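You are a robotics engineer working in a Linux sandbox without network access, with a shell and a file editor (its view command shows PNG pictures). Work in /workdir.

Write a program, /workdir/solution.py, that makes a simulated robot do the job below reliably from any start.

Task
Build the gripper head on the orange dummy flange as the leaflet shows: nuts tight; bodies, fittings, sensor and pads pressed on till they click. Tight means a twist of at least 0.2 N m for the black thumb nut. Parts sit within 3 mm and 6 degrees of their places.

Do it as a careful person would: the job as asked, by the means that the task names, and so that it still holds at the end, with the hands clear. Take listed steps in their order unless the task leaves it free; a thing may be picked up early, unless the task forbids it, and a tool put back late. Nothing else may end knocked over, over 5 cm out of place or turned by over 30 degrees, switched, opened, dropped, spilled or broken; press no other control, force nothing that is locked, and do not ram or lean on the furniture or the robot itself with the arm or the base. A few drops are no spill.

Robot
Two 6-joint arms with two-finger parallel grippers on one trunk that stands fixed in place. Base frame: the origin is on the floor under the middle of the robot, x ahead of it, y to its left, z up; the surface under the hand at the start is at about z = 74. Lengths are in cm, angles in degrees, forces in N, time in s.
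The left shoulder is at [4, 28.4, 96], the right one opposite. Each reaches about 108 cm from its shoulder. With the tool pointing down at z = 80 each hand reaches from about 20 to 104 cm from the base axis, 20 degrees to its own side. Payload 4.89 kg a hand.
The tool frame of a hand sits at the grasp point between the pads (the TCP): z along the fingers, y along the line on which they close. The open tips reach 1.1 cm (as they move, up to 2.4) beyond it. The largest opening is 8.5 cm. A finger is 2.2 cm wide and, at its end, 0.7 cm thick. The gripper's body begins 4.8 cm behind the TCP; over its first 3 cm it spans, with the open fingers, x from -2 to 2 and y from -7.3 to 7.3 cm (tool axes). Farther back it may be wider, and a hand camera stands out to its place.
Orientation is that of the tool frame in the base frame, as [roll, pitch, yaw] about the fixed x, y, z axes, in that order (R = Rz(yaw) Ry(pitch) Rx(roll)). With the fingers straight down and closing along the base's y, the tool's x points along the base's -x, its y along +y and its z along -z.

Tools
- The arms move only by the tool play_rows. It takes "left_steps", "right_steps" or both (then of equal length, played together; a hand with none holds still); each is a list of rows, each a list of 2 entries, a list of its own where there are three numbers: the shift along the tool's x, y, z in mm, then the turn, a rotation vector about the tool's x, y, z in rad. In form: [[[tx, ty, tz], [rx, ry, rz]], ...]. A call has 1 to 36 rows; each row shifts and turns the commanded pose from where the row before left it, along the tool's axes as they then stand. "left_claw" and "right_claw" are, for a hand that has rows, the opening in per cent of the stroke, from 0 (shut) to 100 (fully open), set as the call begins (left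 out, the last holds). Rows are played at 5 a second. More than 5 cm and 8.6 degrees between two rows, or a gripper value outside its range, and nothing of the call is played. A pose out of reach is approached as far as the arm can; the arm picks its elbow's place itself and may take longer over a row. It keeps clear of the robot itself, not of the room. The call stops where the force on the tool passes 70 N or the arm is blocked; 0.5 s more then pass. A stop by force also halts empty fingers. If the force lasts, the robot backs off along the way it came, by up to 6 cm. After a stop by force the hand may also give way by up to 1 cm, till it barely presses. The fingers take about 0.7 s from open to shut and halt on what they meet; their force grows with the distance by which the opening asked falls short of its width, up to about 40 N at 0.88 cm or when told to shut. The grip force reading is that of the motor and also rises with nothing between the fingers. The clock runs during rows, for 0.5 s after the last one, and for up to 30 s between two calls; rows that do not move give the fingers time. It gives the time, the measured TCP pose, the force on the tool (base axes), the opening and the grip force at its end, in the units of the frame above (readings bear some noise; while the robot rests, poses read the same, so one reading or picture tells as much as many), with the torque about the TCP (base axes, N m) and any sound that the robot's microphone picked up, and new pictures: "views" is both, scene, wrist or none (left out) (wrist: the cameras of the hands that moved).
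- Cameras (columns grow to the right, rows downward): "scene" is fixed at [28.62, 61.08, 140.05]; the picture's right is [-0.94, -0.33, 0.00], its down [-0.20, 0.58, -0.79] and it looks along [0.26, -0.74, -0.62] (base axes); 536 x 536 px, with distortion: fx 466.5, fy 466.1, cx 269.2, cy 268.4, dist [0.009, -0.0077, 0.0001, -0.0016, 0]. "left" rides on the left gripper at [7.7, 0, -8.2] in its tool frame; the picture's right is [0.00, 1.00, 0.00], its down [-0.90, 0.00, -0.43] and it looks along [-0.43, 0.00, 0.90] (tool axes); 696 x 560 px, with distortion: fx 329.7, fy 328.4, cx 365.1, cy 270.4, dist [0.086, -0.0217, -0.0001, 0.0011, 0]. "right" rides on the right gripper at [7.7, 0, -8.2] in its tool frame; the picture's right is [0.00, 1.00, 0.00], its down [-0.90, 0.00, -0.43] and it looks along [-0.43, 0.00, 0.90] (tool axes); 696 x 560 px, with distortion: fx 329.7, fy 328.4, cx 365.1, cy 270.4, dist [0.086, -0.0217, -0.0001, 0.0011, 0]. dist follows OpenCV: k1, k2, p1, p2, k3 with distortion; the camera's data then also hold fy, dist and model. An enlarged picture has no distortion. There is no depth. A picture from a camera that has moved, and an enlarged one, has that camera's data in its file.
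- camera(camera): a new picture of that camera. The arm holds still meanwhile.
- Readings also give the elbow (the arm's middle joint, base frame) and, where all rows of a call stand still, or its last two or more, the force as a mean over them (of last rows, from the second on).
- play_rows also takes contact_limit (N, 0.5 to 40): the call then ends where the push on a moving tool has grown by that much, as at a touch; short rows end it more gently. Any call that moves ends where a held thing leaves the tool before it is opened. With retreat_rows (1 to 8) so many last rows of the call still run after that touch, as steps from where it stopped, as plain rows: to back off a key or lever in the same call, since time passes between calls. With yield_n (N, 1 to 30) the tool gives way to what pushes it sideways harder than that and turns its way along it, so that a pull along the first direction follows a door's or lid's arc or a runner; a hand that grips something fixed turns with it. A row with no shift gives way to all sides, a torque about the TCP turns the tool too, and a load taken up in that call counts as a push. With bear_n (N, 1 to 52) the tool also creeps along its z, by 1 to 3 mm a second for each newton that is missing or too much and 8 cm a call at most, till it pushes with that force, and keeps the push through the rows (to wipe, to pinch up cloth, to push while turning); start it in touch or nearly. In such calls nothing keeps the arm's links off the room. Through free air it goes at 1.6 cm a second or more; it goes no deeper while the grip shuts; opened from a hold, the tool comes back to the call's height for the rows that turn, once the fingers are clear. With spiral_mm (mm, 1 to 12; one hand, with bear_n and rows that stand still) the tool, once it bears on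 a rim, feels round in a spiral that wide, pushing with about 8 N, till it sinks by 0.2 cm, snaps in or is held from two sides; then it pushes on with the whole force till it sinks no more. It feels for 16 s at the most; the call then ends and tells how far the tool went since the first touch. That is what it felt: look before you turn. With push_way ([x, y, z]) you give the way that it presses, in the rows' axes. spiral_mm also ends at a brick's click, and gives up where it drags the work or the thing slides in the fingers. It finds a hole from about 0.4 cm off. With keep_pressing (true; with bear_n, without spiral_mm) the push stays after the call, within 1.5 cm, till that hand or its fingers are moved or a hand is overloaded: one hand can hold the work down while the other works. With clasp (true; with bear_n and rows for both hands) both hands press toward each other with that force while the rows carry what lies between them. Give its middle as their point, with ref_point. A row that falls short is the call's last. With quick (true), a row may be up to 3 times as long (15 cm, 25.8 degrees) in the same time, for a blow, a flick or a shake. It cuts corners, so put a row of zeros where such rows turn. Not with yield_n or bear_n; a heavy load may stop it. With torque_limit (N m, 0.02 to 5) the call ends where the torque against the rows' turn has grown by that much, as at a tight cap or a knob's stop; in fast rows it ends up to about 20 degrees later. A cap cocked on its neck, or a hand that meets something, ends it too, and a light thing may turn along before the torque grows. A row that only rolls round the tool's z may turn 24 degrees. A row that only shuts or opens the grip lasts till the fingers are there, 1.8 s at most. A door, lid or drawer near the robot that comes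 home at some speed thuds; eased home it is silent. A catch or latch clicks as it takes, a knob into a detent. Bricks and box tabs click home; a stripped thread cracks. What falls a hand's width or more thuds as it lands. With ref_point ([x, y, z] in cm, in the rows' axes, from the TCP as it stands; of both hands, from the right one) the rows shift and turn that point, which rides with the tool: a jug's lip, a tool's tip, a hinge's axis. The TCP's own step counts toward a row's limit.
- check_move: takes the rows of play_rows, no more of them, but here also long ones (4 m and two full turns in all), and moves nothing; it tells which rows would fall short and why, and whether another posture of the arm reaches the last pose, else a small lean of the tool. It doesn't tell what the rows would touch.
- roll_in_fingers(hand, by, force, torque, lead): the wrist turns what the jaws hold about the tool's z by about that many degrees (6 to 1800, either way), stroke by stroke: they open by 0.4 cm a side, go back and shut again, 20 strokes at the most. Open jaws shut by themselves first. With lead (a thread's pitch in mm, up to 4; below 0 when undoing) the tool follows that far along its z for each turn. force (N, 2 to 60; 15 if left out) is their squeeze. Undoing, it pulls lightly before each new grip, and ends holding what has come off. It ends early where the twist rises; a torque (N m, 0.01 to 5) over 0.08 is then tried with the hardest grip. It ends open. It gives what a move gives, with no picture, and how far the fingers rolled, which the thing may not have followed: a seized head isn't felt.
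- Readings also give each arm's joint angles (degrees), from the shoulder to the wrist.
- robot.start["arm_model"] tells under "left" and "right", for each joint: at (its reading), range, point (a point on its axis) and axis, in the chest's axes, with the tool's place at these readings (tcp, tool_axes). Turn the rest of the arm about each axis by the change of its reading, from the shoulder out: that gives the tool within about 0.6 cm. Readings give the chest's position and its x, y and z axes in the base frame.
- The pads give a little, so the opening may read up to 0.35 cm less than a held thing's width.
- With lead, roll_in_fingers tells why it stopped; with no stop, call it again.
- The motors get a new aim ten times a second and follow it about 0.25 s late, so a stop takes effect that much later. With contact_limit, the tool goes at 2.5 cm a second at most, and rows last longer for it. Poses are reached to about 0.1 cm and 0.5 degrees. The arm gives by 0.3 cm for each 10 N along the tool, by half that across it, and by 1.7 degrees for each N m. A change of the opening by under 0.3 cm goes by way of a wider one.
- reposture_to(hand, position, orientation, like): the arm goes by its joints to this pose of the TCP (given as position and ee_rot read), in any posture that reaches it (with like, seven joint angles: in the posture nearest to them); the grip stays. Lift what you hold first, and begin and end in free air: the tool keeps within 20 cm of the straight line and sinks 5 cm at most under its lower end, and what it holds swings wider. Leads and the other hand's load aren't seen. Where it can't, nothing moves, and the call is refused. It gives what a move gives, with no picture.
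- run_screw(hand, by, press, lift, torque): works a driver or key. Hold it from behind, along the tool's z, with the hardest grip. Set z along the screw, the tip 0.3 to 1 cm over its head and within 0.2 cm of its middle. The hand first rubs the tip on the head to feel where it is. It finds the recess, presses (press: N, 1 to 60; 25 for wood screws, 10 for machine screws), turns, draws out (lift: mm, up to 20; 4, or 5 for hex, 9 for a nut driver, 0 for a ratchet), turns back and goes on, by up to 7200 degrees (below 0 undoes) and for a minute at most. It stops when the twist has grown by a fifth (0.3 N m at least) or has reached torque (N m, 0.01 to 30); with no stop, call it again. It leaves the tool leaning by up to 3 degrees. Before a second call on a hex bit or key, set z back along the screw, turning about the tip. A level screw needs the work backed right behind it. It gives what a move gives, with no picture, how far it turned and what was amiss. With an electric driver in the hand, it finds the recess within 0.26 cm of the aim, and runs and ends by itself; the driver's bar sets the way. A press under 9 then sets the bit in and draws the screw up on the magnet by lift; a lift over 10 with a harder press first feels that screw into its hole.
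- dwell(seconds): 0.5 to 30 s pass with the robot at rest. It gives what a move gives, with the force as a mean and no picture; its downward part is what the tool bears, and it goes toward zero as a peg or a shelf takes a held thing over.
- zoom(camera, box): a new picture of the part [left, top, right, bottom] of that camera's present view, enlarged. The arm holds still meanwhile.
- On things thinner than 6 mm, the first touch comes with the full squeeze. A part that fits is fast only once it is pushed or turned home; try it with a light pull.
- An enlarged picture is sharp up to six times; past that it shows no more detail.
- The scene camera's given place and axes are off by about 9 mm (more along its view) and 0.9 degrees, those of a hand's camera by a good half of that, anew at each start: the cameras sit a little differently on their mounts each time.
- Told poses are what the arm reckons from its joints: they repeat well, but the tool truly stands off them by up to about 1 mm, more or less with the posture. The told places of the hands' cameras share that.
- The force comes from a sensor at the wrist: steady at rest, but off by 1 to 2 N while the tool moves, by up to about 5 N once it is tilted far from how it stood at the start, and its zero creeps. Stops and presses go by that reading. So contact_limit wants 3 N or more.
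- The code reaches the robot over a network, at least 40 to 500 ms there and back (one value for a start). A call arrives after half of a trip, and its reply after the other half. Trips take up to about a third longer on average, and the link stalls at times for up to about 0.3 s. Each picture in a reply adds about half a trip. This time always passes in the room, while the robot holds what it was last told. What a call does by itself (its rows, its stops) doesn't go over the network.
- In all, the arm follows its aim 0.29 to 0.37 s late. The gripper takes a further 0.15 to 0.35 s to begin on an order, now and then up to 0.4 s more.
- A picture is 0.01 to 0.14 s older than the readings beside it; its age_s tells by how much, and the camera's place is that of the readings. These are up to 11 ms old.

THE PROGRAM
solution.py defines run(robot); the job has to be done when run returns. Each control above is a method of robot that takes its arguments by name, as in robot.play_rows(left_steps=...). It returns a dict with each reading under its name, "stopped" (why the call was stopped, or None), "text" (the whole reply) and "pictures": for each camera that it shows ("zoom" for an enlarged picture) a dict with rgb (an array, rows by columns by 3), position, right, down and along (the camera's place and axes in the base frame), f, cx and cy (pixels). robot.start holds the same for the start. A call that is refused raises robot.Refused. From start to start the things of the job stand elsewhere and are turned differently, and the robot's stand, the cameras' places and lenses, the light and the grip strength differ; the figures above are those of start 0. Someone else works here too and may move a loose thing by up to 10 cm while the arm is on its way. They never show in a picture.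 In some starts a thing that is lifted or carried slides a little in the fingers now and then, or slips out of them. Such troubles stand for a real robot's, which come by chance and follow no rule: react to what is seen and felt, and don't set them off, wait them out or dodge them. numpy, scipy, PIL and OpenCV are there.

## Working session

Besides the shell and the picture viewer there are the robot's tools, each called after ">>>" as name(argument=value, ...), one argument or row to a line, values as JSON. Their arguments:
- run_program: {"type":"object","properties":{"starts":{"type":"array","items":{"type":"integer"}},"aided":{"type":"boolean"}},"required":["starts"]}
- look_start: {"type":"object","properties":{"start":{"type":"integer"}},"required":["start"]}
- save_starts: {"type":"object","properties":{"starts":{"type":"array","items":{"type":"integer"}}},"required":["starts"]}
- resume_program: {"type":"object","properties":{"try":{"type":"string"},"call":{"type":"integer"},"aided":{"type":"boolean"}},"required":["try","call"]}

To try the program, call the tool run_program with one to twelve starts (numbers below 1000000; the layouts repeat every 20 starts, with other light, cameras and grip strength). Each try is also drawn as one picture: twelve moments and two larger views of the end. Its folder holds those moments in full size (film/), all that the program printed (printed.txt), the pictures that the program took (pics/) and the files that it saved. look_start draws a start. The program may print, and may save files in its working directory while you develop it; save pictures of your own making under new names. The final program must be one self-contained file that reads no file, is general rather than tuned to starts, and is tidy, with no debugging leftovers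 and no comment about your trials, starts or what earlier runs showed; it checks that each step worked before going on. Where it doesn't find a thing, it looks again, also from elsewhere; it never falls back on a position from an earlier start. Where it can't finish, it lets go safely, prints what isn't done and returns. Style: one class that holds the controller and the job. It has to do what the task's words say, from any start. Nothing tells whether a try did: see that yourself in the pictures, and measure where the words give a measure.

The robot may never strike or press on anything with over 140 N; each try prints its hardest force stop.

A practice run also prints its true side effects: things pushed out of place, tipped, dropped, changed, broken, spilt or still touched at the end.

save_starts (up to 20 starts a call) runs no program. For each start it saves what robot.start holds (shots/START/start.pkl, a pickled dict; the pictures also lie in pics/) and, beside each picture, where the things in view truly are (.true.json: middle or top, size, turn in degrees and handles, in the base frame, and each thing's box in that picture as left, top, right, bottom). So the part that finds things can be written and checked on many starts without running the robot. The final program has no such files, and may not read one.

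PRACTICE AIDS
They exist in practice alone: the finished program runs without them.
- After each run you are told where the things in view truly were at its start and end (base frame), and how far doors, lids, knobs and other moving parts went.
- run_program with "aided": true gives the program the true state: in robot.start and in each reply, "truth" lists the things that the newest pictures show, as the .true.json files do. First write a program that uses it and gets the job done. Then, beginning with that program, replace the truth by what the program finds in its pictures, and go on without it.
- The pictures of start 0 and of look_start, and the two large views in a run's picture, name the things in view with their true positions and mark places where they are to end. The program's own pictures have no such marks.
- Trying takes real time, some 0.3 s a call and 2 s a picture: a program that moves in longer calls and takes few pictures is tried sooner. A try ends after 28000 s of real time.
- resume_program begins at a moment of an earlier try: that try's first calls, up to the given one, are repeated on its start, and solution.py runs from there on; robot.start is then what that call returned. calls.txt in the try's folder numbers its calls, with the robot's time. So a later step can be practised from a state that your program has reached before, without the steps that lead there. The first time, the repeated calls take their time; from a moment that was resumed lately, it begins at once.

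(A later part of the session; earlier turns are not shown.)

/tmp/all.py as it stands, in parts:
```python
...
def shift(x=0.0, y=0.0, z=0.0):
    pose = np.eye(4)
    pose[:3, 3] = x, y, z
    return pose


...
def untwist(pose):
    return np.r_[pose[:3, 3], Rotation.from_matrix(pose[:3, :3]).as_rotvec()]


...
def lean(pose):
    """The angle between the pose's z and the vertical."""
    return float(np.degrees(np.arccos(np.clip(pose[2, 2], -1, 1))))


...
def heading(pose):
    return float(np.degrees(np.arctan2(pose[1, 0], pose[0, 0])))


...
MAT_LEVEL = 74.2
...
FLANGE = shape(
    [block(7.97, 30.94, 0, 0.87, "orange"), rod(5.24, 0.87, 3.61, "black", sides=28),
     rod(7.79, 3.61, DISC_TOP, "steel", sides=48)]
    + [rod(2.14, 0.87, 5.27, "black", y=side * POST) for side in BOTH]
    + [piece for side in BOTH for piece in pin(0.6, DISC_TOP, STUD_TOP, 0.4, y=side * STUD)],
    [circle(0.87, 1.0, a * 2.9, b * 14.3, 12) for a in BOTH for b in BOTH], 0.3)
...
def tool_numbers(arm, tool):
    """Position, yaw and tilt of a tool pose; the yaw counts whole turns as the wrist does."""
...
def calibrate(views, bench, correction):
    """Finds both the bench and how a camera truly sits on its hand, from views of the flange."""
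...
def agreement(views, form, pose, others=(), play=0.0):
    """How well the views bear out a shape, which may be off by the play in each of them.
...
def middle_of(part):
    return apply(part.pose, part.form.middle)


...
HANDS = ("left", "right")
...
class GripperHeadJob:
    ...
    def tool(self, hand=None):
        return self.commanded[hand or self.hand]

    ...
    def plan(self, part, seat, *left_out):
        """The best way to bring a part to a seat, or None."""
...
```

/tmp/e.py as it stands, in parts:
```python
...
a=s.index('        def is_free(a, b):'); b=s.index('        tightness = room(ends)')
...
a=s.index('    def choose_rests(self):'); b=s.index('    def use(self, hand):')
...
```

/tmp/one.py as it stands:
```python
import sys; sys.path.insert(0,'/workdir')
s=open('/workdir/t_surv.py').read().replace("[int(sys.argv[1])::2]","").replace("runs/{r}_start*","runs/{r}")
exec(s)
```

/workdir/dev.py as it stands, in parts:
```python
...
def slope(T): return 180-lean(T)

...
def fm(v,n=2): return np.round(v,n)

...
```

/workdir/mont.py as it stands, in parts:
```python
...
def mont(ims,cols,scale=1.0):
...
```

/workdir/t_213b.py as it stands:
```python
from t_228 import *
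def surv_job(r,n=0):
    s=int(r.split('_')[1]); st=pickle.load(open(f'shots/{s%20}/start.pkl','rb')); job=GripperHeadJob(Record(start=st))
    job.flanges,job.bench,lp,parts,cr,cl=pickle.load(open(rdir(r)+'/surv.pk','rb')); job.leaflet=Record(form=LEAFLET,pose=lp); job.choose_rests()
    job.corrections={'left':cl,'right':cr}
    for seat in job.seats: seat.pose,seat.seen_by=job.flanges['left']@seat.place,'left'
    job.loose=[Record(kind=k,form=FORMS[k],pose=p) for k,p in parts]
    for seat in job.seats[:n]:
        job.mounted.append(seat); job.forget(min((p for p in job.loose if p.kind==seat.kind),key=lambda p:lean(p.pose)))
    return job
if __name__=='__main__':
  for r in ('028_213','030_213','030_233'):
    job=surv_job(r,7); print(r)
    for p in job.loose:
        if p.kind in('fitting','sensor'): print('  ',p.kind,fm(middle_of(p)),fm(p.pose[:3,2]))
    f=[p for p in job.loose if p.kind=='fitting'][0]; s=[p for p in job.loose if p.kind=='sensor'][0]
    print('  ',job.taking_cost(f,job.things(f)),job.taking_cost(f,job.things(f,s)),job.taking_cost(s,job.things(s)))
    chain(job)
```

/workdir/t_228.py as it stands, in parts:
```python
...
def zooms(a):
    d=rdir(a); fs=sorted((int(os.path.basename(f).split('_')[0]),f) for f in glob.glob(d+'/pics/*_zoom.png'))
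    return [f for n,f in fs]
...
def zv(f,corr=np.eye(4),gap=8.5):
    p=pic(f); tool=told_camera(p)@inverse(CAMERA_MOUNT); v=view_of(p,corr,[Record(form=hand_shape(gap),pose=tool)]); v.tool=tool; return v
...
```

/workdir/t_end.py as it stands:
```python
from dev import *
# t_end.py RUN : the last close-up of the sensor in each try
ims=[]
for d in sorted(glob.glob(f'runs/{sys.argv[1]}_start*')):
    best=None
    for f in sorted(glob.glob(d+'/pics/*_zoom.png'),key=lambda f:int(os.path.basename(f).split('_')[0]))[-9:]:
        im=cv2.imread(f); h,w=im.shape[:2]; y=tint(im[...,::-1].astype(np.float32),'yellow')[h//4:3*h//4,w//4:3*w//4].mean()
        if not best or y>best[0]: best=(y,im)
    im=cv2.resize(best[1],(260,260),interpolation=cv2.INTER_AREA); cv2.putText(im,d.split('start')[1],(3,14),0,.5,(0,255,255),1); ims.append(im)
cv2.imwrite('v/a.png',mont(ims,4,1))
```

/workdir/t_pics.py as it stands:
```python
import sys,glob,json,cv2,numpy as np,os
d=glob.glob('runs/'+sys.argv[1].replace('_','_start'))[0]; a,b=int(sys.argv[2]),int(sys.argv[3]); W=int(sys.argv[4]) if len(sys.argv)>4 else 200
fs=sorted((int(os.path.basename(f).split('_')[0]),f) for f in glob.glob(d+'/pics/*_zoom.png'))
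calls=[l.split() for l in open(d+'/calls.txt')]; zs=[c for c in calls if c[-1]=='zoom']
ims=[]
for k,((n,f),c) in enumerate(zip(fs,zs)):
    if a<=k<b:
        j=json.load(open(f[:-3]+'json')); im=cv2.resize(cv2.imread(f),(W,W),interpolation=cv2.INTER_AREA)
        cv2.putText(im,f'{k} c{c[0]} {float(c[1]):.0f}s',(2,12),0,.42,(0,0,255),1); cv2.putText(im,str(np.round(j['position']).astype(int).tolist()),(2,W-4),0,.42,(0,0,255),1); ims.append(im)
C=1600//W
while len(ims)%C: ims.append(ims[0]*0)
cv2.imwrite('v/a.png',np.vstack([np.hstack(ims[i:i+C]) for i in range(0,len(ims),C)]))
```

View /workdir/v/b.png

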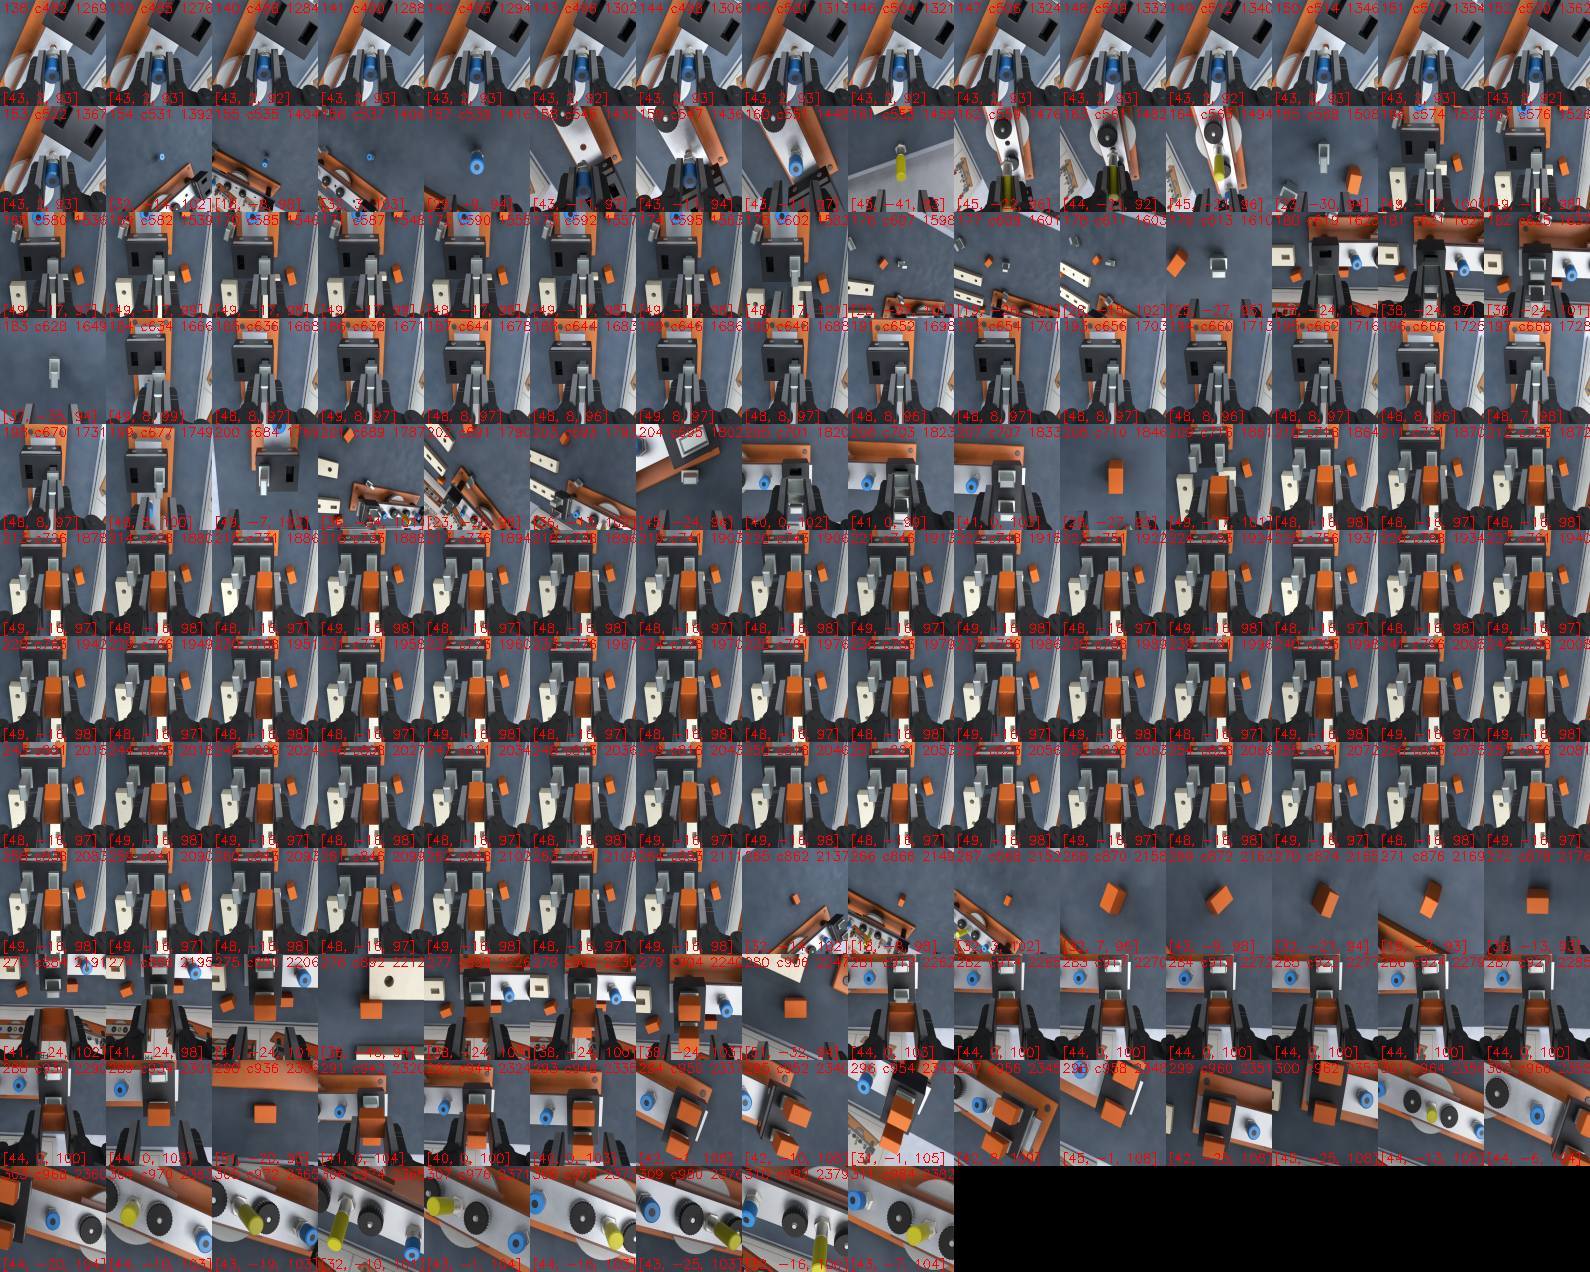

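```bash
cd /workdir && OMP_NUM_THREADS=1 python /tmp/one.py 0 033_start254; sed -n '/def sight/,/def hover/p' src/70_mount.py; cat > t_254.py <<'EOF'
from t_213b import *
job=surv_job('033_254',6); Z=zooms('033_254')
for h in HANDS: print(h,fm(job.flanges[h][:3,3]),round(heading(job.flanges[h]),2),round(lean(job.flanges[h]),2),fm(untwist(job.corrections[h])*[1,1,1,57.3,57.3,57.3]))
for p in job.loose:
    if p.kind=='fitting':
        for h in HANDS:
            job.hand=h; print(fm(middle_of(p)),sh(job.seats[6],job.plan(p,job.seats[6])))
ims=[]
for k in (53,54,55,56,105,106,109,110):
    im=cv2.imread(Z[k]); print(k,im.shape,fm(zv(Z[k]).tool[:3,3]),fm(tool_numbers(job.arms['right'],zv(Z[k]).tool)[3:],1)); ims.append(cv2.resize(im,(420,420),interpolation=cv2.INTER_AREA))
cv2.imwrite('v/a.png',mont(ims,4,1))
EOF
OMP_NUM_THREADS=1 python t_254.py; sed -n 238,262p runs/033_start254/calls.txt | tr '\n' ';'
```

```text
Still running in the background as job /tmp/bash_jobs.1000/837cc1503d08 (pid 12755).
```

```bash
cd /workdir; cat /tmp/bash_jobs.1000/837cc1503d08/stdout /tmp/bash_jobs.1000/837cc1503d08/stderr; ps aux --sort=-%cpu | head -5; free -m; cat o1.txt o2.txt
```

```text
USER       PID %CPU %MEM    VSZ   RSS TTY      STAT START   TIME COMMAND
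root      4640  0.5  0.0      0     0 ?        I    Dec23   4:51 [kdamond.0]
               total        used        free      shared  buff/cache   available
Mem:            3984         755        2897          13         605        3229
Swap:              0           0           0
0 jaw [ 67. -12.] [  7.9 -11.1] [ 0.9  0.4 -0.1] ['push15', 'det117', 'ok88'] 31
2 jaw [ 87. -12.] [ 8.7 -5.5] [-0.4  0.9 -0.1] ['push28', 'push15', 'drag15', 'drag15', 'drag15', 'drag15', 'drag15'] 148
4 jaw [ 87. -12.] [  7.1 -38. ] [ 1.  -0.1 -0.1] ['push28', 'push28', 'push15', 'det121', 'ok89'] 52
6 jaw [ 72. -17.] [6.6 8.9] [-0.4  0.9 -0.1] ['push28', 'det129', 'ok88'] 63
8 jaw [ 87. -12.] [  6.3 -16.2] [ 0.8  0.6 -0.1] ['drag15', 'det116', 'ok81'] 26
10 pad [ 62. -12.] [5.7 9.2] [ 0.8 -0.6  0. ] ['push28', 'ok108'] 95
12 fitting [ 87. -12.] [ 7.2 -7.7] [ 0.6  0.8 -0. ] ['push15', 'det139', 'ok70'] 16
14 fitting [ 62. -12.] [ 14.9 -25.9] [ 0.8 -0.6 -0. ] ['drag0', 'det106', 'ok75'] 19
16 jaw [ 87. -12.] [ 7.8 -0.8] [-0.8  0.5 -0.1] ['drag15', 'push15', 'drag28', 'drag15', 'drag28', 'drag15', 'drag28'] 80
18 jaw [ 62. -17.] [  6.7 -14.3] [ 0.2  1.  -0.1] ['push15', 'det130', 'ok85'] 42
20 jaw [ 87. -12.] [ 4.5 -7.7] [0. 0. 1.] ['NONE'] 21
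1 jaw [ 72. -12.] [ 18.2 -36.7] [ 0.8  0.6 -0.1] ['push40', 'push28', 'det168', 'ok75'] 45
3 jaw [ 72. -17.] [5.9 6.7] [ 0.3 -0.9 -0.1] ['push15', 'det143', 'ok90'] 83
5 fitting [ 62. -12.] [ 15.3 -23.6] [0. 0. 1.] ['NONE'] 29
7 jaw [ 62. -12.] [  7. -13.] [-0.1  1.  -0.1] ['push15', 'det166', 'ok89'] 69
9 jaw [ 77. -17.] [ 6.2 -3.5] [ 0.1 -1.  -0.1] ['push15', 'det142', 'ok85'] 57
11 fitting [ 62. -22.] [ 20.8 -29.5] [ 0. -0. -1.] ['NONE'] 25
13 fitting [ 87. -12.] [ 6.9 -8.6] [ 0.2  1.  -0. ] ['drag15', 'det122', 'ok64'] 35
15 jaw [ 67. -12.] [5.  4.1] [ 0.2 -1.  -0.1] ['push28', 'det118', 'ok75'] 99
17 pad [ 87. -12.] [  7.6 -14.3] [0. 0. 1.] ['NONE'] 12
19 jaw [ 67. -12.] [ 6.5 -1.2] [-0.1  1.  -0.1] ['push28', 'det142', 'ok88'] 57
21 sensor [ 72. -12.] [ 5.  -5.7] [-0.1 -1.  -0. ] ['push28', 'ok84'] 77
```

```bash
cd /workdir && kill -INT 12757; sleep 3; cat /tmp/bash_jobs.1000/837cc1503d08/stderr | tail -30; kill -- -12755; python t_pics.py 033_254 0 24 200
```

```text
  File "/tmp/all.py", line 1520, in review
    for part in find_parts(views, self.bench, things, self.missing(), supports):
                ~~~~~~~~~~^^^^^^^^^^^^^^^^^^^^^^^^^^^^^^^^^^^^^^^^^^^^^^^^^^^^^
  File "/tmp/all.py", line 1000, in find_parts
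    part = identify(spot, views, sorted(set(wanted)), table, things + parts, supports)
  File "/tmp/all.py", line 976, in identify
    for part in candidates(spot, views, rests, level, things, bool(supports)):
                ~~~~~~~~~~^^^^^^^^^^^^^^^^^^^^^^^^^^^^^^^^^^^^^^^^^^^^^^^^^^^
  File "/tmp/all.py", line 953, in candidates
    found = [(merit, kind, pose) for kind in rests for merit, pose in guesses(spot, level, kind, rests[kind])]
                                                                      ~~~~~~~^^^^^^^^^^^^^^^^^^^^^^^^^^^^^^^^
  File "/tmp/all.py", line 902, in guesses
    line = outline(plan, form, pose)
  File "/tmp/all.py", line 520, in outline
    index = index[~hidden_by(form, form.points[index], eye)]
                   ~~~~~~~~~^^^^^^^^^^^^^^^^^^^^^^^^^^^^^^^
  File "/tmp/all.py", line 197, in hidden_by
    enter = np.maximum.reduceat(np.where(drop >= 0, cut, 0), form.firsts, axis=1)
                                ~~~~~~~~^^^^^^^^^^^^^^^^^^^
    @array_function_from_c_func_and_dispatcher(_multiarray_umath.where)
    
KeyboardInterrupt
Traceback (most recent call last):
  File "/workdir/t_254.py", line 2, in <module>
    job=surv_job('033_254',6); Z=zooms('033_254')
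  File "/workdir/t_213b.py", line 4, in surv_job
    job.flanges,job.bench,lp,parts,cr,cl=pickle.load(open(rdir(r)+'/surv.pk','rb')); job.leaflet=Record(form=LEAFLET,pose=lp); job.choose_rests()
                                                     ~~~~^^^^^^^^^^^^^^^^^^^^^^^^^
FileNotFoundError: [Errno 2] No such file or directory: '/workdir/runs/033_start254/surv.pk'bash: kill: (-12755) - No such process
```

View /workdir/v/a.png

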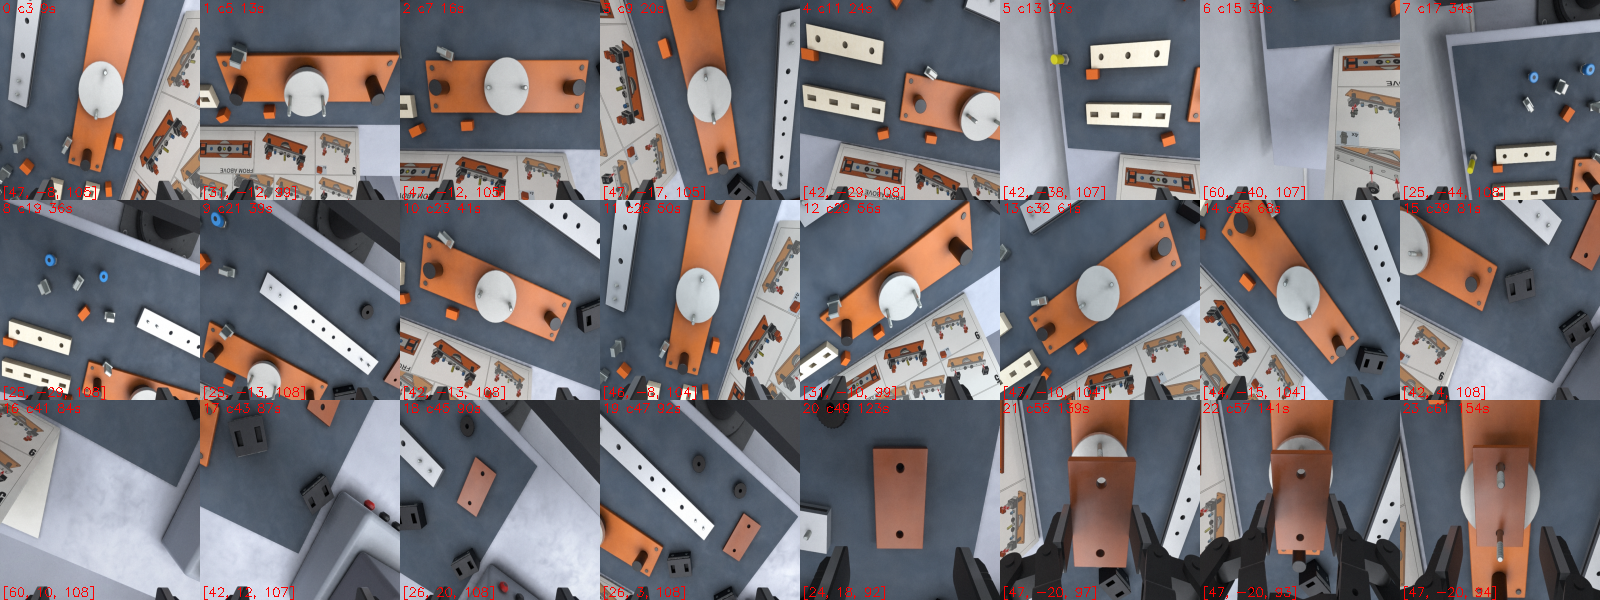

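```bash
cd /workdir && cat > t_254a.py <<'EOF'
from t_228 import *
Z=zooms('033_254'); b=shift(47,-12,MAT_LEVEL)
for a in (0,11,12):
    R=[zv(f) for f in Z[a:a+4]]; br,cr=calibrate(R,b,np.eye(4)); print(a,fm(br[:3,3]),round(heading(br),2),round(lean(br),2),[round(agreement([v],FLANGE,br).edges,2) for v in R],fm(untwist(cr)*[1,1,1,57.3,57.3,57.3]))
for k in range(20): v=zv(Z[k]); print(k,fm(v.tool[:3,3],1),round(heading(v.tool)),round(slope(v.tool)),v.focal,v.centre,v.valid.shape)
EOF
OMP_NUM_THREADS=1 python t_254a.py; head -50 runs/033_start254/calls.txt | tr '\n' ';'; cat runs/033_start254/pics/000_left.json runs/033_start254/pics/000_right.json
```

```text
0 [ 46.99 -11.94  74.22] 0.11 0.07 [np.float64(0.96), np.float64(0.91), np.float64(0.97), np.float64(0.97)] [-0.29 -0.01 -0.79  0.19 -0.77 -0.34]
11 [ 46.96 -11.94  74.18] 0.05 0.15 [np.float64(0.95), np.float64(0.89), np.float64(0.96), np.float64(0.96)] [ 0.23  0.2  -2.17  0.33  0.43 -0.34]
12 [ 46.47 -11.91  74.24] 1.86 1.68 [np.float64(0.32), np.float64(0.43), np.float64(0.33), np.float64(0.28)] [ 0.42 -0.42 -1.71  0.53  0.55 -2.37]
0 [ 48.6 -15.4  96.8] 105 0 [518.9 518.9] [348.6 408.7] (562, 696)
1 [ 41.4 -12.3  95.9] 180 28 [518.9 518.9] [348.6 408.7] (562, 696)
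2 [ 53.7 -12.3  96.2] 180 8 [518.9 518.9] [348.6 408.7] (562, 696)
3 [48.7 -9.2 96.8] -105 0 [518.9 518.9] [348.6 408.7] (562, 696)
4 [ 49.4 -27.5  99.6] -171 0 [538.2 538.2] [336.2 423.9] (562, 696)
5 [ 49.5 -39.9  99.2] 178 12 [538.2 538.2] [336.2 423.9] (562, 696)
6 [ 67.5 -42.   99.2] 178 12 [538.2 538.2] [336.2 423.9] (562, 696)
7 [ 32.5 -44.9  99.7] 176 0 [538.2 538.2] [336.2 423.9] (562, 696)
8 [ 32.3 -27.3  99.7] -165 0 [538.2 538.2] [336.2 423.9] (562, 696)
9 [32.3 -9.9 99.7] -154 0 [538.2 538.2] [336.2 423.9] (562, 696)
10 [ 49.4 -10.2  99.7] -162 0 [538.2 538.2] [336.2 423.9] (562, 696)
11 [ 47.9 -15.3  95.6] 105 0 [518.9 518.9] [348.6 408.7] (562, 696)
12 [ 40.9 -13.8  95.1] 147 28 [518.9 518.9] [348.6 408.7] (562, 696)
13 [ 52.7 -13.7  95.2] 150 8 [518.9 518.9] [348.6 408.7] (562, 696)
14 [49.5 -9.4 95.9] -135 0 [518.9 518.9] [348.6 408.7] (562, 696)
15 [49.1  7.1 99.7] -155 0 [538.2 538.2] [336.2 423.9] (562, 696)
16 [67.2 13.  99.6] -159 0 [538.2 538.2] [336.2 423.9] (562, 696)
17 [49.2 17.1 99.4] -152 12 [538.2 538.2] [336.2 423.9] (562, 696)
18 [31.9 24.5 99.7] -145 0 [538.2 538.2] [336.2 423.9] (562, 696)
19 [32.1  7.4 99.8] -148 0 [538.2 538.2] [336.2 423.9] (562, 696)
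1 5.5 s play_rows;2 8.9 s play_rows;3 9.1 s zoom;4 13.0 s play_rows;5 13.1 s zoom;6 15.7 s play_rows;7 15.9 s zoom;8 19.5 s play_rows;9 19.7 s zoom;10 24.3 s play_rows;11 24.5 s zoom;12 26.7 s play_rows;13 26.9 s zoom;14 29.4 s play_rows;15 29.6 s zoom;16 33.2 s play_rows;17 33.5 s zoom;18 36.1 s play_rows;19 36.2 s zoom;20 38.7 s play_rows;21 38.8 s zoom;22 41.2 s play_rows;23 41.4 s zoom;24 44.7 s play_rows;25 49.5 s play_rows;26 49.7 s zoom;27 53.5 s play_rows;28 55.7 s play_rows;29 55.9 s zoom;30 58.7 s play_rows;31 60.9 s play_rows;32 61.2 s zoom;33 65.9 s play_rows;34 68.1 s play_rows;35 68.3 s zoom;36 72.7 s play_rows;37 76.5 s play_rows;38 81.0 s play_rows;39 81.1 s zoom;40 83.8 s play_rows;41 83.9 s zoom;42 86.6 s play_rows;43 86.8 s zoom;44 89.5 s play_rows;45 89.7 s zoom;46 92.1 s play_rows;47 92.3 s zoom;48 122.8 s play_rows;49 123.0 s zoom;50 124.2 s play_rows;{"position": [48.25, 7.43, 117.3], "right": [0.0005, 1.0, -0.0003], "down": [0.9033, -0.0003, 0.429], "along": [0.429, -0.0004, -0.9033], "f": 329.7, "cx": 365.1, "cy": 270.4, "fy": 328.4, "dist": [0.086, -0.0217, -0.0001, 0.0011, 0], "model": "radial", "age_s": 0.04}{"position": [36.09, -40.68, 116.17], "right": [-0.0001, 1.0, -0.0017], "down": [0.9029, 0.0008, 0.4299], "along": [0.4299, -0.0015, -0.9029], "f": 329.7, "cx": 365.1, "cy": 270.4, "fy": 328.4, "dist": [0.086, -0.0217, -0.0001, 0.0011, 0], "model": "radial", "age_s": 0.045}
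```

```bash
cd /workdir && cmp solution.py final_032.py && echo same && wc -l solution.py && awk 'length>120' solution.py | wc -l && python unused.py solution.py; OMP_NUM_THREADS=1 timeout 300 python t_end.py 033; ls
```

```text
same
2117 solution.py
0
unused method __init__
unused def run
fields never read []
undefined []
all_find.sh
benches.pk
cal.pk
dev.py
dims.pk
dims.py
dims2.py
dims3.py
e1.py
e2.py
ed.py
final_020.py
final_028.py
final_030.py
final_032.py
held.pk
leaf.pk
lg.py
lib0.py
mk.sh
mkfinal.py
mont.py
o1.txt
o2.txt
ortho0.py
pics
runs
shots
solution.py
src
src_014
src_015
src_017
src_018
src_019
src_020
src_028
src_030
src_032
start0
t0.py
t_213.py
t_213b.py
t_213c.py
t_213d.py
t_213e.py
t_228.py
t_254.py
t_254a.py
t_256.py
t_256b.py
t_a.py
t_all.py
t_at.py
t_b.py
t_box.py
t_cal.py
t_chain.py
t_col.py
t_dbg.py
t_drops.py
t_end.py
t_find.py
t_flange.py
t_flip.py
t_g.py
t_hard.py
t_held.py
t_held2.py
t_held3.py
t_host.py
t_lying.py
t_mc.py
t_mc2.py
t_mc3.py
t_mc4.py
t_mc5.py
t_mov.py
t_nat.py
t_nut.py
t_p.py
t_pecks.py
t_pecks2.py
t_ph.py
t_pics.py
t_plan.py
t_refind.py
t_review.py
t_route.py
t_show.py
t_slide.py
t_spot.py
t_strip.py
t_surv.py
t_why.py
tri.py
unused.py
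v
vn.py
x_exp.py
x_log.py
x_survey.py
```

View /workdir/v/a.png

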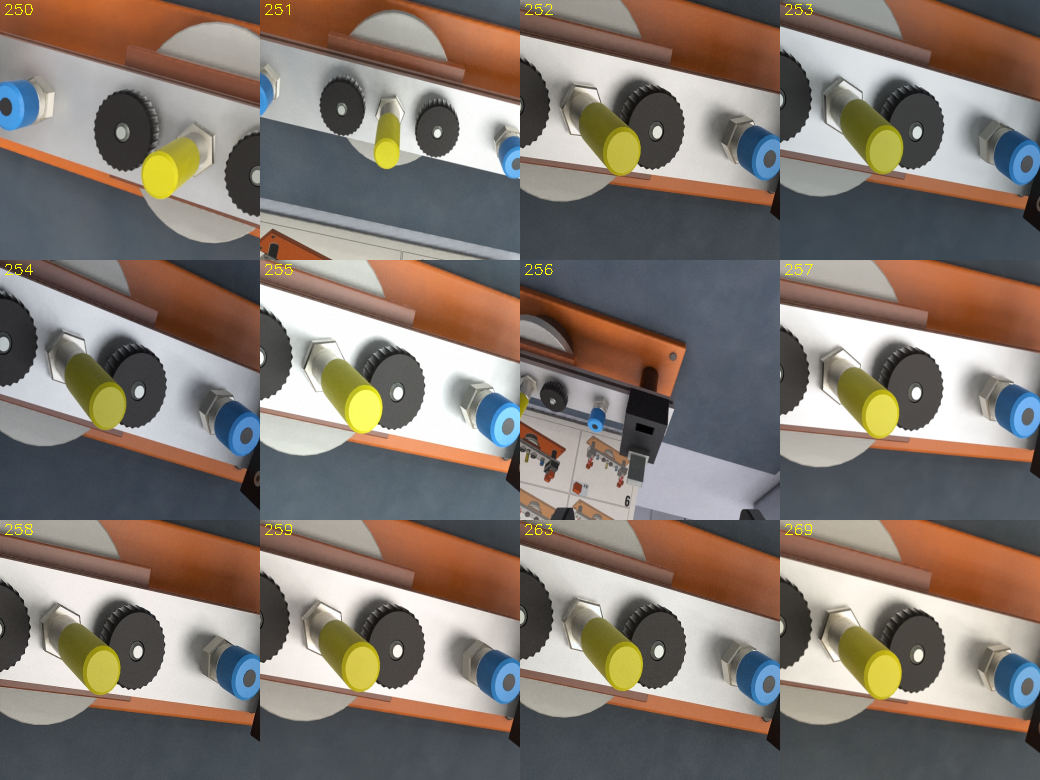

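>>> save_starts(
  starts=[254,256],
)

```text
shots/254: start.pkl, pics/000_scene.true.json, pics/000_right.true.json, pics/000_left.true.json
shots/256: start.pkl, pics/000_scene.true.json, pics/000_right.true.json, pics/000_left.true.json
```

```bash
cd /workdir && cat src/50_motion.py
```

```text
# -------------------------------------------------------------------------------------------- the job

HANDS = ("left", "right")
STILL = np.zeros(6)
APPROACH = 7.5
ATTEMPTS = 30
SEATED = 0.3
SURVEY_TILTS = ((0, 0), (0, -25), (25, 0), (-25, 0), (0, 22))

# Where to try next when a part lands on the rim of its seat: along the finger pads, and across them.
PECKS = [(0, 0)] + sorted(((0.08 * i + 0.04 * (j % 2), 0.07 * j) for i in range(-4, 5) for j in range(-2, 3)),
                          key=lambda peck: np.hypot(peck[0], 1.6 * peck[1]))[:27]


def rounded(step):
    return np.r_[np.round(step[:3], 2), np.round(step[3:], 4)]


class Setback(Exception):
    """A step did not work and has to be made good."""


class Impasse(Setback):
    """With what is known of the bench, there is no step to try."""


class GripperHeadJob:
    """Holds the robot, what is known of the bench, and the steps of the job."""

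    def __init__(self, robot):
        self.robot = robot
        self.reply = robot.start
        self.commanded = {hand: self.measured(hand) for hand in HANDS}
        self.clicks = 0
        self.unheard = 0
        self.arms = {hand: arm_of(robot.start, hand) for hand in HANDS}
        self.corrections = {hand: np.eye(4) for hand in HANDS}
        self.rests = {}
        self.seats = leaflet_seats()
        self.bench = None
        self.flanges = {}
        self.leaflet = None
        self.loose = []
        self.mounted = []
        self.failed_grips = []
        self.dead_ends = Counter()
        self.vain_surveys = 0
        self.load = None
        self.hand = None

    # ---- the robot

    def call(self, name, **arguments):
        """Calls a control of the robot, keeps its readings, and counts the catches that are heard to take or let go."""
        try:
            reply = getattr(self.robot, name)(**arguments)
        except self.robot.Refused as refusal:
            raise Setback(f"the robot refused {name}: {refusal}") from refusal
        for heard in re.findall(r"heard: (.*)", reply.get("text") or ""):
            self.clicks += heard.count("snap") - heard.count("pop")
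        if name not in ("camera", "zoom"):
            self.reply = reply
        return reply

    def measured(self, hand=None):
        hand = hand or self.hand
        pose = shift(*self.reply[f"{hand}_position"])
        pose[:3, :3] = Rotation.from_euler("xyz", self.reply[f"{hand}_ee_rot"], degrees=True).as_matrix()
        return pose

    def tool(self, hand=None):
        return self.commanded[hand or self.hand]

    def gap(self, hand=None):
        return float(np.clip(self.reply[f"{hand or self.hand}_finger_gap"], 0, STROKE))

    def play(self, steps, gap=None, **options):
        """Plays steps of the working tool, rounded as the robot rounds them.  Returns why it stopped, if it did."""
        steps = [rounded(step) for step in steps]
        options[f"{self.hand}_steps"] = [[(10 * step[:3]).tolist(), step[3:].tolist()] for step in steps]
        if gap is not None:
            options[f"{self.hand}_claw"] = float(np.clip(100 * gap / STROKE, 0, 100))
        stopped = self.call("play_rows", **options)["stopped"] or ""
        at_limit = "row's line" in stopped
        rows = int(re.search(r"row (\d+)", stopped)[1]) if at_limit else len(steps)
        tool = np.linalg.multi_dot([self.tool()] + [twist(step) for step in steps[:rows]])
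        if at_limit and "torque" not in stopped:
            way = unit(steps[rows - 1][:3])
            tool = tool @ shift(*way * (way @ apply(inverse(tool), self.measured()[:3, 3])))
        on_course = (at_limit or not stopped) and is_near(tool, self.measured(), 0.5 if stopped else 0.8, 2)
        self.commanded[self.hand] = tool if on_course else self.measured()
        return stopped

    def follow(self, poses, gap=None, settle=0, **options):
        """Leads the tool through the poses, one a row.  Tells whether it got to the last."""
        poses = list(poses) + [poses[-1]] * settle
        for first in range(0, len(poses), 36):
            tool, steps = self.tool(), []
            for pose in poses[first:first + 36]:
                steps.append(rounded(untwist(inverse(tool) @ pose)))
                tool = tool @ twist(steps[-1])
            if self.play(steps, gap, **options) or not is_near(self.measured(), tool, 0.8, 2):
                return False
        return True

    def glide(self, goal, step=1.5, **options):
        """A straight move."""
        arm = self.arms[self.hand]
        start, end = tool_numbers(arm, self.tool()), tool_numbers(arm, goal)
        end[3] = start[3] + (end[3] - start[3] + 180) % 360 - 180
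        return self.follow(sweep(start, end, step), **options)

    def look(self, point=None, radius=None):
        """A view from the working hand's camera, enlarged round a point if one is given."""
        if point is None:
            picture = self.call("camera", camera=self.hand)["pictures"][self.hand]
        else:
            lens = self.robot.start["pictures"][self.hand]
            size = np.array(lens["rgb"].shape[1::-1])
            local = apply(inverse(self.tool() @ CAMERA_MOUNT @ self.corrections[self.hand]), point)
            depth = max(local[2], 3.0)
            half = np.clip(lens["f"] * radius / depth, 60, size / 2)
            middle = np.clip(lens["f"] * local[:2] / depth + [lens["cx"], lens["cy"]], half, size - half)
            box = np.rint(np.r_[middle - half, middle + half]).astype(int).tolist()
            picture = self.call("zoom", camera=self.hand, box=box)["pictures"]["zoom"]
        return self.hand_view(self.hand, picture)

    def hand_view(self, hand, picture):
        tool = self.commanded[hand] = told_camera(picture) @ inverse(CAMERA_MOUNT)
        view = view_of(picture, self.corrections[hand], [Record(form=hand_shape(self.gap(hand)), pose=tool)])
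        view.tool = tool
        return view

    # ---- keeping clear

    def on_bench(self, *forms):
        if self.bench is None:
            return []
        leaflet = self.leaflet or Record(form=LEAFLET_RANGE, pose=self.bench)
        return [leaflet if form is LEAFLET else Record(form=form, pose=self.bench) for form in forms]

    def things(self, *left_out):
        """All that stands on the bench."""
        parts = [part for part in self.loose + self.mounted if not is_among(part, left_out)]
        return self.on_bench(FLANGE, RACKS, LEAFLET, MACHINE) + parts

    def as_drawn(self, seat):
        """The part in a seat as the leaflet places it, free of the errors of measuring."""
        return Record(form=seat.form, pose=self.bench @ seat.place)

    def arm_room(self, hand, tools, idle=None):
        """For each tool pose, how far the arm's links stay from the furniture and from the robot itself."""
        posture = postures(self.arms[hand], tools)
        room = clearance(posture.balls[:, :-3], self.on_bench(WALL, MACHINE, LEAFLET, TABLE_TOP), 6) - 0.6
        room = np.minimum(room, posture.balls[:, :17, 2].min(axis=1) - MAT_LEVEL - 7)
        body = carried(tools, hand_balls(STROKE)[-7:])
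        room = np.minimum(room, balls_apart(body, posture.balls[:, -10:]) - 2)
        other = HANDS[hand == "left"]
        idle = self.rests.get(other) if idle is None else idle
        if idle is not None:
            theirs = np.concatenate([postures(self.arms[other], idle[None]).balls,
                                     carried(idle[None], np.r_[hand_balls(STROKE)[-7:], [[0, 0, -4, 7]]])], axis=1)
            room = np.minimum(room, balls_apart(np.concatenate([body, posture.balls[:, :17]], axis=1), theirs) - 3)
        return room

    def free_space(self, hand, tools, gap, things, load, idle=None):
        """For each tool pose, how far arm, hand and load stay from the things and the furniture."""
        balls = hand_balls(gap)
        if load is not None:
            points = apply(load.grip, load.form.cloud)
            balls = np.vstack([balls, np.c_[points, np.zeros(len(points))][::1 + len(points) // 300]])
        fixed = self.on_bench(WALL, TABLE_TOP) + [Record(form=STAND, pose=np.eye(4))]
        rooms = []
        for some in np.array_split(tools, 1 + len(tools) // 500):
            placed = np.concatenate([carried(some, balls), postures(self.arms[hand], some).balls[:, 6:17]], axis=1)
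            rooms.append(np.minimum(clearance(placed, things + fixed), self.arm_room(hand, some, idle) + 1))
        return np.concatenate(rooms)

    def room(self, hand, tools, gap, things, load=None):
        """The free space at each tool pose; far below zero where the arm does not reach."""
        return np.where(postures(self.arms[hand], tools).reached, self.free_space(hand, tools, gap, things, load), -8)

    def route(self, goal, gap):
        """Tool poses that lead to the goal clear of everything, by way of higher places if need be."""
        arm, things, idle = self.arms[self.hand], self.things(), self.tool(HANDS[self.hand == "left"])

        def room(tools):
            return self.free_space(self.hand, tools, gap, things, self.load, idle)

        @functools.lru_cache(maxsize=None)
        def margin(a, b):
            """The least room between two stops, not counting where it is no tighter than at the route's near end."""
            tools = sweep(stops[a], stops[b], 1.2, 4)
            apart = np.linalg.norm(tools[:, None, :3, 3] - ends[:, :3, 3], axis=2)
            rooms, excused = room(tools), (tightness - 0.15 + 0.04 * np.maximum(apart - 12, 0)).min(axis=1)
            return min(rooms[rooms < excused], default=3) if postures(arm, tools[2:]).reached.all() else -9

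        ends = np.array([self.tool(), goal])
        tightness = room(ends)
        start, end = (tool_numbers(arm, pose) for pose in ends)
        stops, firsts, lasts = [start, end], [0], [1]
        for numbers, chosen in ((start, firsts), (end, lasts)):
            inward = unit((arm.base - numbers[:3]) * [1, 1, 0] - [0, arm.base[1], 0])
            for height, back, level in itertools.product((88, 93, 99, 106, 119), (0, 4, 12, 25), (1, 0)):
                if height > numbers[2] - 6 and (level or back):
                    chosen.append(len(stops))
                    stops.append(np.r_[(numbers[:3] + back * inward)[:2], height, numbers[3], level * numbers[4:]])
        weights = np.array([1, 1, 1, 0.2, 0.3, 0.3])
        ways = [list(dict.fromkeys([0, a, b, 1])) for a in firsts for b in lasts]
        ways.sort(key=lambda way: np.linalg.norm(np.diff([stops[k] for k in way], axis=0) * weights, axis=1).sum())
        for (wanted, pace), way in itertools.product([(2, 2.5 if self.load else 3.5), (0.8, 1.5)], ways):
            pairs = list(zip(way, way[1:]))
            if all(margin(*pair) >= wanted for pair in pairs[::2] + pairs[1::2]):
                return np.concatenate([sweep(stops[a], stops[b], pace, 7) for a, b in pairs])
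        return None

    def travel(self, goal, gap=None, settle=1):
        poses = self.route(goal, max(self.gap(), gap or 0))
        return poses is not None and self.follow(poses, gap, settle)

    def choose_rests(self):
        """Where each arm waits while the other works: high up, so that the other can pass below it."""
        for hand, side in zip(HANDS, (1, -1)):
            tools = np.array([tool_pose([x, side * y, 124]) for y in (40, 33, 26, 20) for x in (50, 43, 36)])
            self.rests[hand] = tools[np.argmax(np.minimum(self.room(hand, tools, STROKE, self.things()), 2.9))]

    def use(self, hand):
        """Makes a hand the working one, after sending the other to its rest."""
        if hand != self.hand:
            self.hand = HANDS[hand == "left"]
            if distance(self.tool(), self.rests[self.hand]) > 2:
                self.travel(self.rests[self.hand], settle=0)
            self.hand = hand

    def viewpoints(self, hand, point, away, yaw=None, tilt=(0, 0)):
        """Free tool poses from which the camera sees a point past the fingers, each with its cost, best first."""
        arm = self.arms[hand]
        if yaw is None:
            yaw = 0.5 * np.degrees(np.arctan2(point[1] - arm.base[1], point[0] - arm.base[0]))
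        aim = shift(*(-CAMERA_MOUNT[:3, 3] - away * unit(np.array([-0.16, 0, 1]))))
        leans = (0, -12, 12, -24, 24, -38, 38)
        options = np.array(list(itertools.product((0, -30, 30, -70, 70), leans, leans)), float)
        tools = np.array([tool_pose(point, yaw + option[0], option[1:] + tilt) @ aim for option in options])
        posture = postures(arm, tools)
        costs = np.linalg.norm(options * [0.3, 1, 1], axis=1) + np.maximum(30 - posture.bend, 0)
        order = np.argsort(costs)
        order = list(order[(posture.reached & (self.arm_room(hand, tools) > 1))[order]][:30])
        free = self.room(hand, tools[order], STROKE, self.things()) > 1.9 if order else []
        return [(costs[k], tools[k]) for k, fine in zip(order, free) if fine]

    def look_at(self, point, away, radius, hands=HANDS, **bearing):
        """Takes the handiest camera to where it sees a point well.  Returns the view, or None."""
        options = [(cost + 8 * (hand != self.hand), hand, tool) for hand in hands
                   for cost, tool in self.viewpoints(hand, point, away, **bearing)[:3]]
        for _, hand, tool in sorted(options, key=lambda option: option[0]):
            self.use(hand)
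            if self.travel(tool, STROKE, settle=2):
                return self.look(point, radius)
        return None

    # ---- finding things

    def find_bench(self):
        """Finds the flange in the first pictures, or else while the hands look about."""
        pictures = self.robot.start["pictures"]
        self.bench = find_flange([view_of(pictures["scene"], np.eye(4))]
                                 + [self.hand_view(hand, pictures[hand]) for hand in HANDS])
        for x, (self.hand, side) in itertools.product((55, 42, 68), zip(HANDS, (1, -1))):
            if self.bench is None and self.travel(tool_pose([x, 22 * side - 8, 114])):
                scene = view_of(self.call("camera", camera="scene")["pictures"]["scene"], np.eye(4))
                self.bench = find_flange([self.look(), scene])
        self.hand = None
        if self.bench is None:
            raise Setback("the flange is not found")

    def calibrate_camera(self, hand, away):
        """Looks at the flange from several sides to learn how the hand's camera sits."""
        views = []
        for yaw, tilt in ((-75, (0, 0)), (0, (0, -28)), (0, (0, 8)), (75, (0, 0))):
            view = self.look_at(apply(self.bench, [0, 0, 3]), away, 15, [hand], yaw=yaw, tilt=tilt)
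            views += [view] if view else []
        flange, correction = calibrate(views, self.bench, self.corrections[hand])
        if len(views) < 3 or agreement(views, FLANGE, flange).edges < 0.7:
            return False
        self.flanges[hand], self.corrections[hand] = flange, correction
        poses = list(self.flanges.values())
        self.bench = shift(*np.mean(poses, axis=0)[:2, 3], MAT_LEVEL) @ turn("z", heading(np.mean(poses, axis=0)))
        for seat in self.open_seats():
            seat.pose, seat.seen_by = flange @ seat.place, hand
        return True

    def views_of(self, places):
        """Views of places on the bench: from above, and from another side after each survey that missed a part."""
        hands, tilt = list(self.flanges), SURVEY_TILTS[self.vain_surveys % len(SURVEY_TILTS)]
        views = [self.look_at(apply(self.bench, [x, y, 1]), 33, 17.5, hands, tilt=tilt) for x, y in places]
        return [view for view in views if view]

    def views_round(self, point, away, radius, tilts=((22, 0), (0, -30), (-22, 0))):
        """Views of a point from several sides."""
        views = [self.look_at(point, away, radius, list(self.flanges), tilt=tilt) for tilt in tilts]
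        return [view for view in views if view]

    def open_seats(self):
        return [seat for seat in self.seats if not is_among(seat, self.mounted)]

    def missing(self):
        """The kinds of the parts that are needed and whose places are not known."""
        needed, known = (Counter(part.kind for part in parts) for parts in (self.open_seats(), self.loose))
        return list((needed - known).elements())

    def review(self, views, anywhere=False):
        """Forgets the loose parts whose places the views show empty, and adds the missing ones that they show.

        Those are sought on the table or, with anywhere, also on top of what stands there."""
        for part in list(self.loose):
            match = measure(views, part.kind, part.pose, self.things(part)).match
            if match.length > 5 * part.form.radius and match.edges < 0.4:
                self.forget(part)
                P("   forgot", part.kind, fm(middle_of(part)), round(match.edges, 2))
        things = self.things()
        supports = [thing for thing in things if anywhere and is_among(thing.form, BROAD)]
        for part in find_parts(views, self.bench, things, self.missing(), supports):
            part.pose = grounded(part, self.bench)
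            self.loose.append(part)
            NOTE("found", views[-1], part, part)
        for part in self.loose:
            if part.kind == "pad" and not is_among(part, things) and (self.mounted or is_lying(part.pose)):
                self.find_socket(part)

    def find_socket(self, pad):
        """Looks all round a pad that may have tumbled, as only its socket tells which way it lies."""
        views = self.views_round(middle_of(pad), 24, 5, ((-35, 0), (0, 35), (35, 0), (0, -35)))
        found = [measure(views, "pad", pad.pose @ tumble, self.things(pad)) for tumble in PAD_TUMBLES]
        P("   socket", len(views), [(round(lean(one.pose)), round(one.match.merit, 1)) for one in found])
        pad.pose = grounded(max(found, key=lambda one: one.match.merit + 0.3 * (lean(one.pose) < 20)), self.bench)

    def forget(self, part):
        self.loose = [other for other in self.loose if other is not part]

    def survey(self):
        """Looks over the whole bench for the parts."""
        views = []
        for hand, places in (("right", [(0, -16), (0, -33), (18, -35), (-17, -33), (-17, -16), (-17, 1), (0, 1)]),
                             ("left", [(0, 18), (18, 24), (0, 33), (-17, 35), (-17, 18)])):
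            if hand not in self.flanges and not any(self.calibrate_camera(hand, away) for away in (28, 34, 24)):
                continue
            views += self.views_of(places)
        if not views:
            raise Setback("the flange cannot be measured")
        self.leaflet = find_leaflet(views, self.bench, self.leaflet)
        self.review(views)
        if self.missing():
            self.review(views, True)
        self.vain_surveys = self.vain_surveys + 1 if self.missing() else 0

    def search(self, point):
        """Looks for missing parts round a point, then over the whole bench, then from close by round the flange."""
        self.review(self.views_round(np.r_[point[:2], MAT_LEVEL + 1], 29, 23 if "beam" in self.missing() else 14), True)
        if self.missing():
            self.survey()
        for x, y in ((5, -10), (5, 10), (-4, 0), (0, -27), (6, 0)):
            if self.missing():
                self.review(self.views_round(apply(self.bench, [x, y, 1]), 27, 12), True)
```

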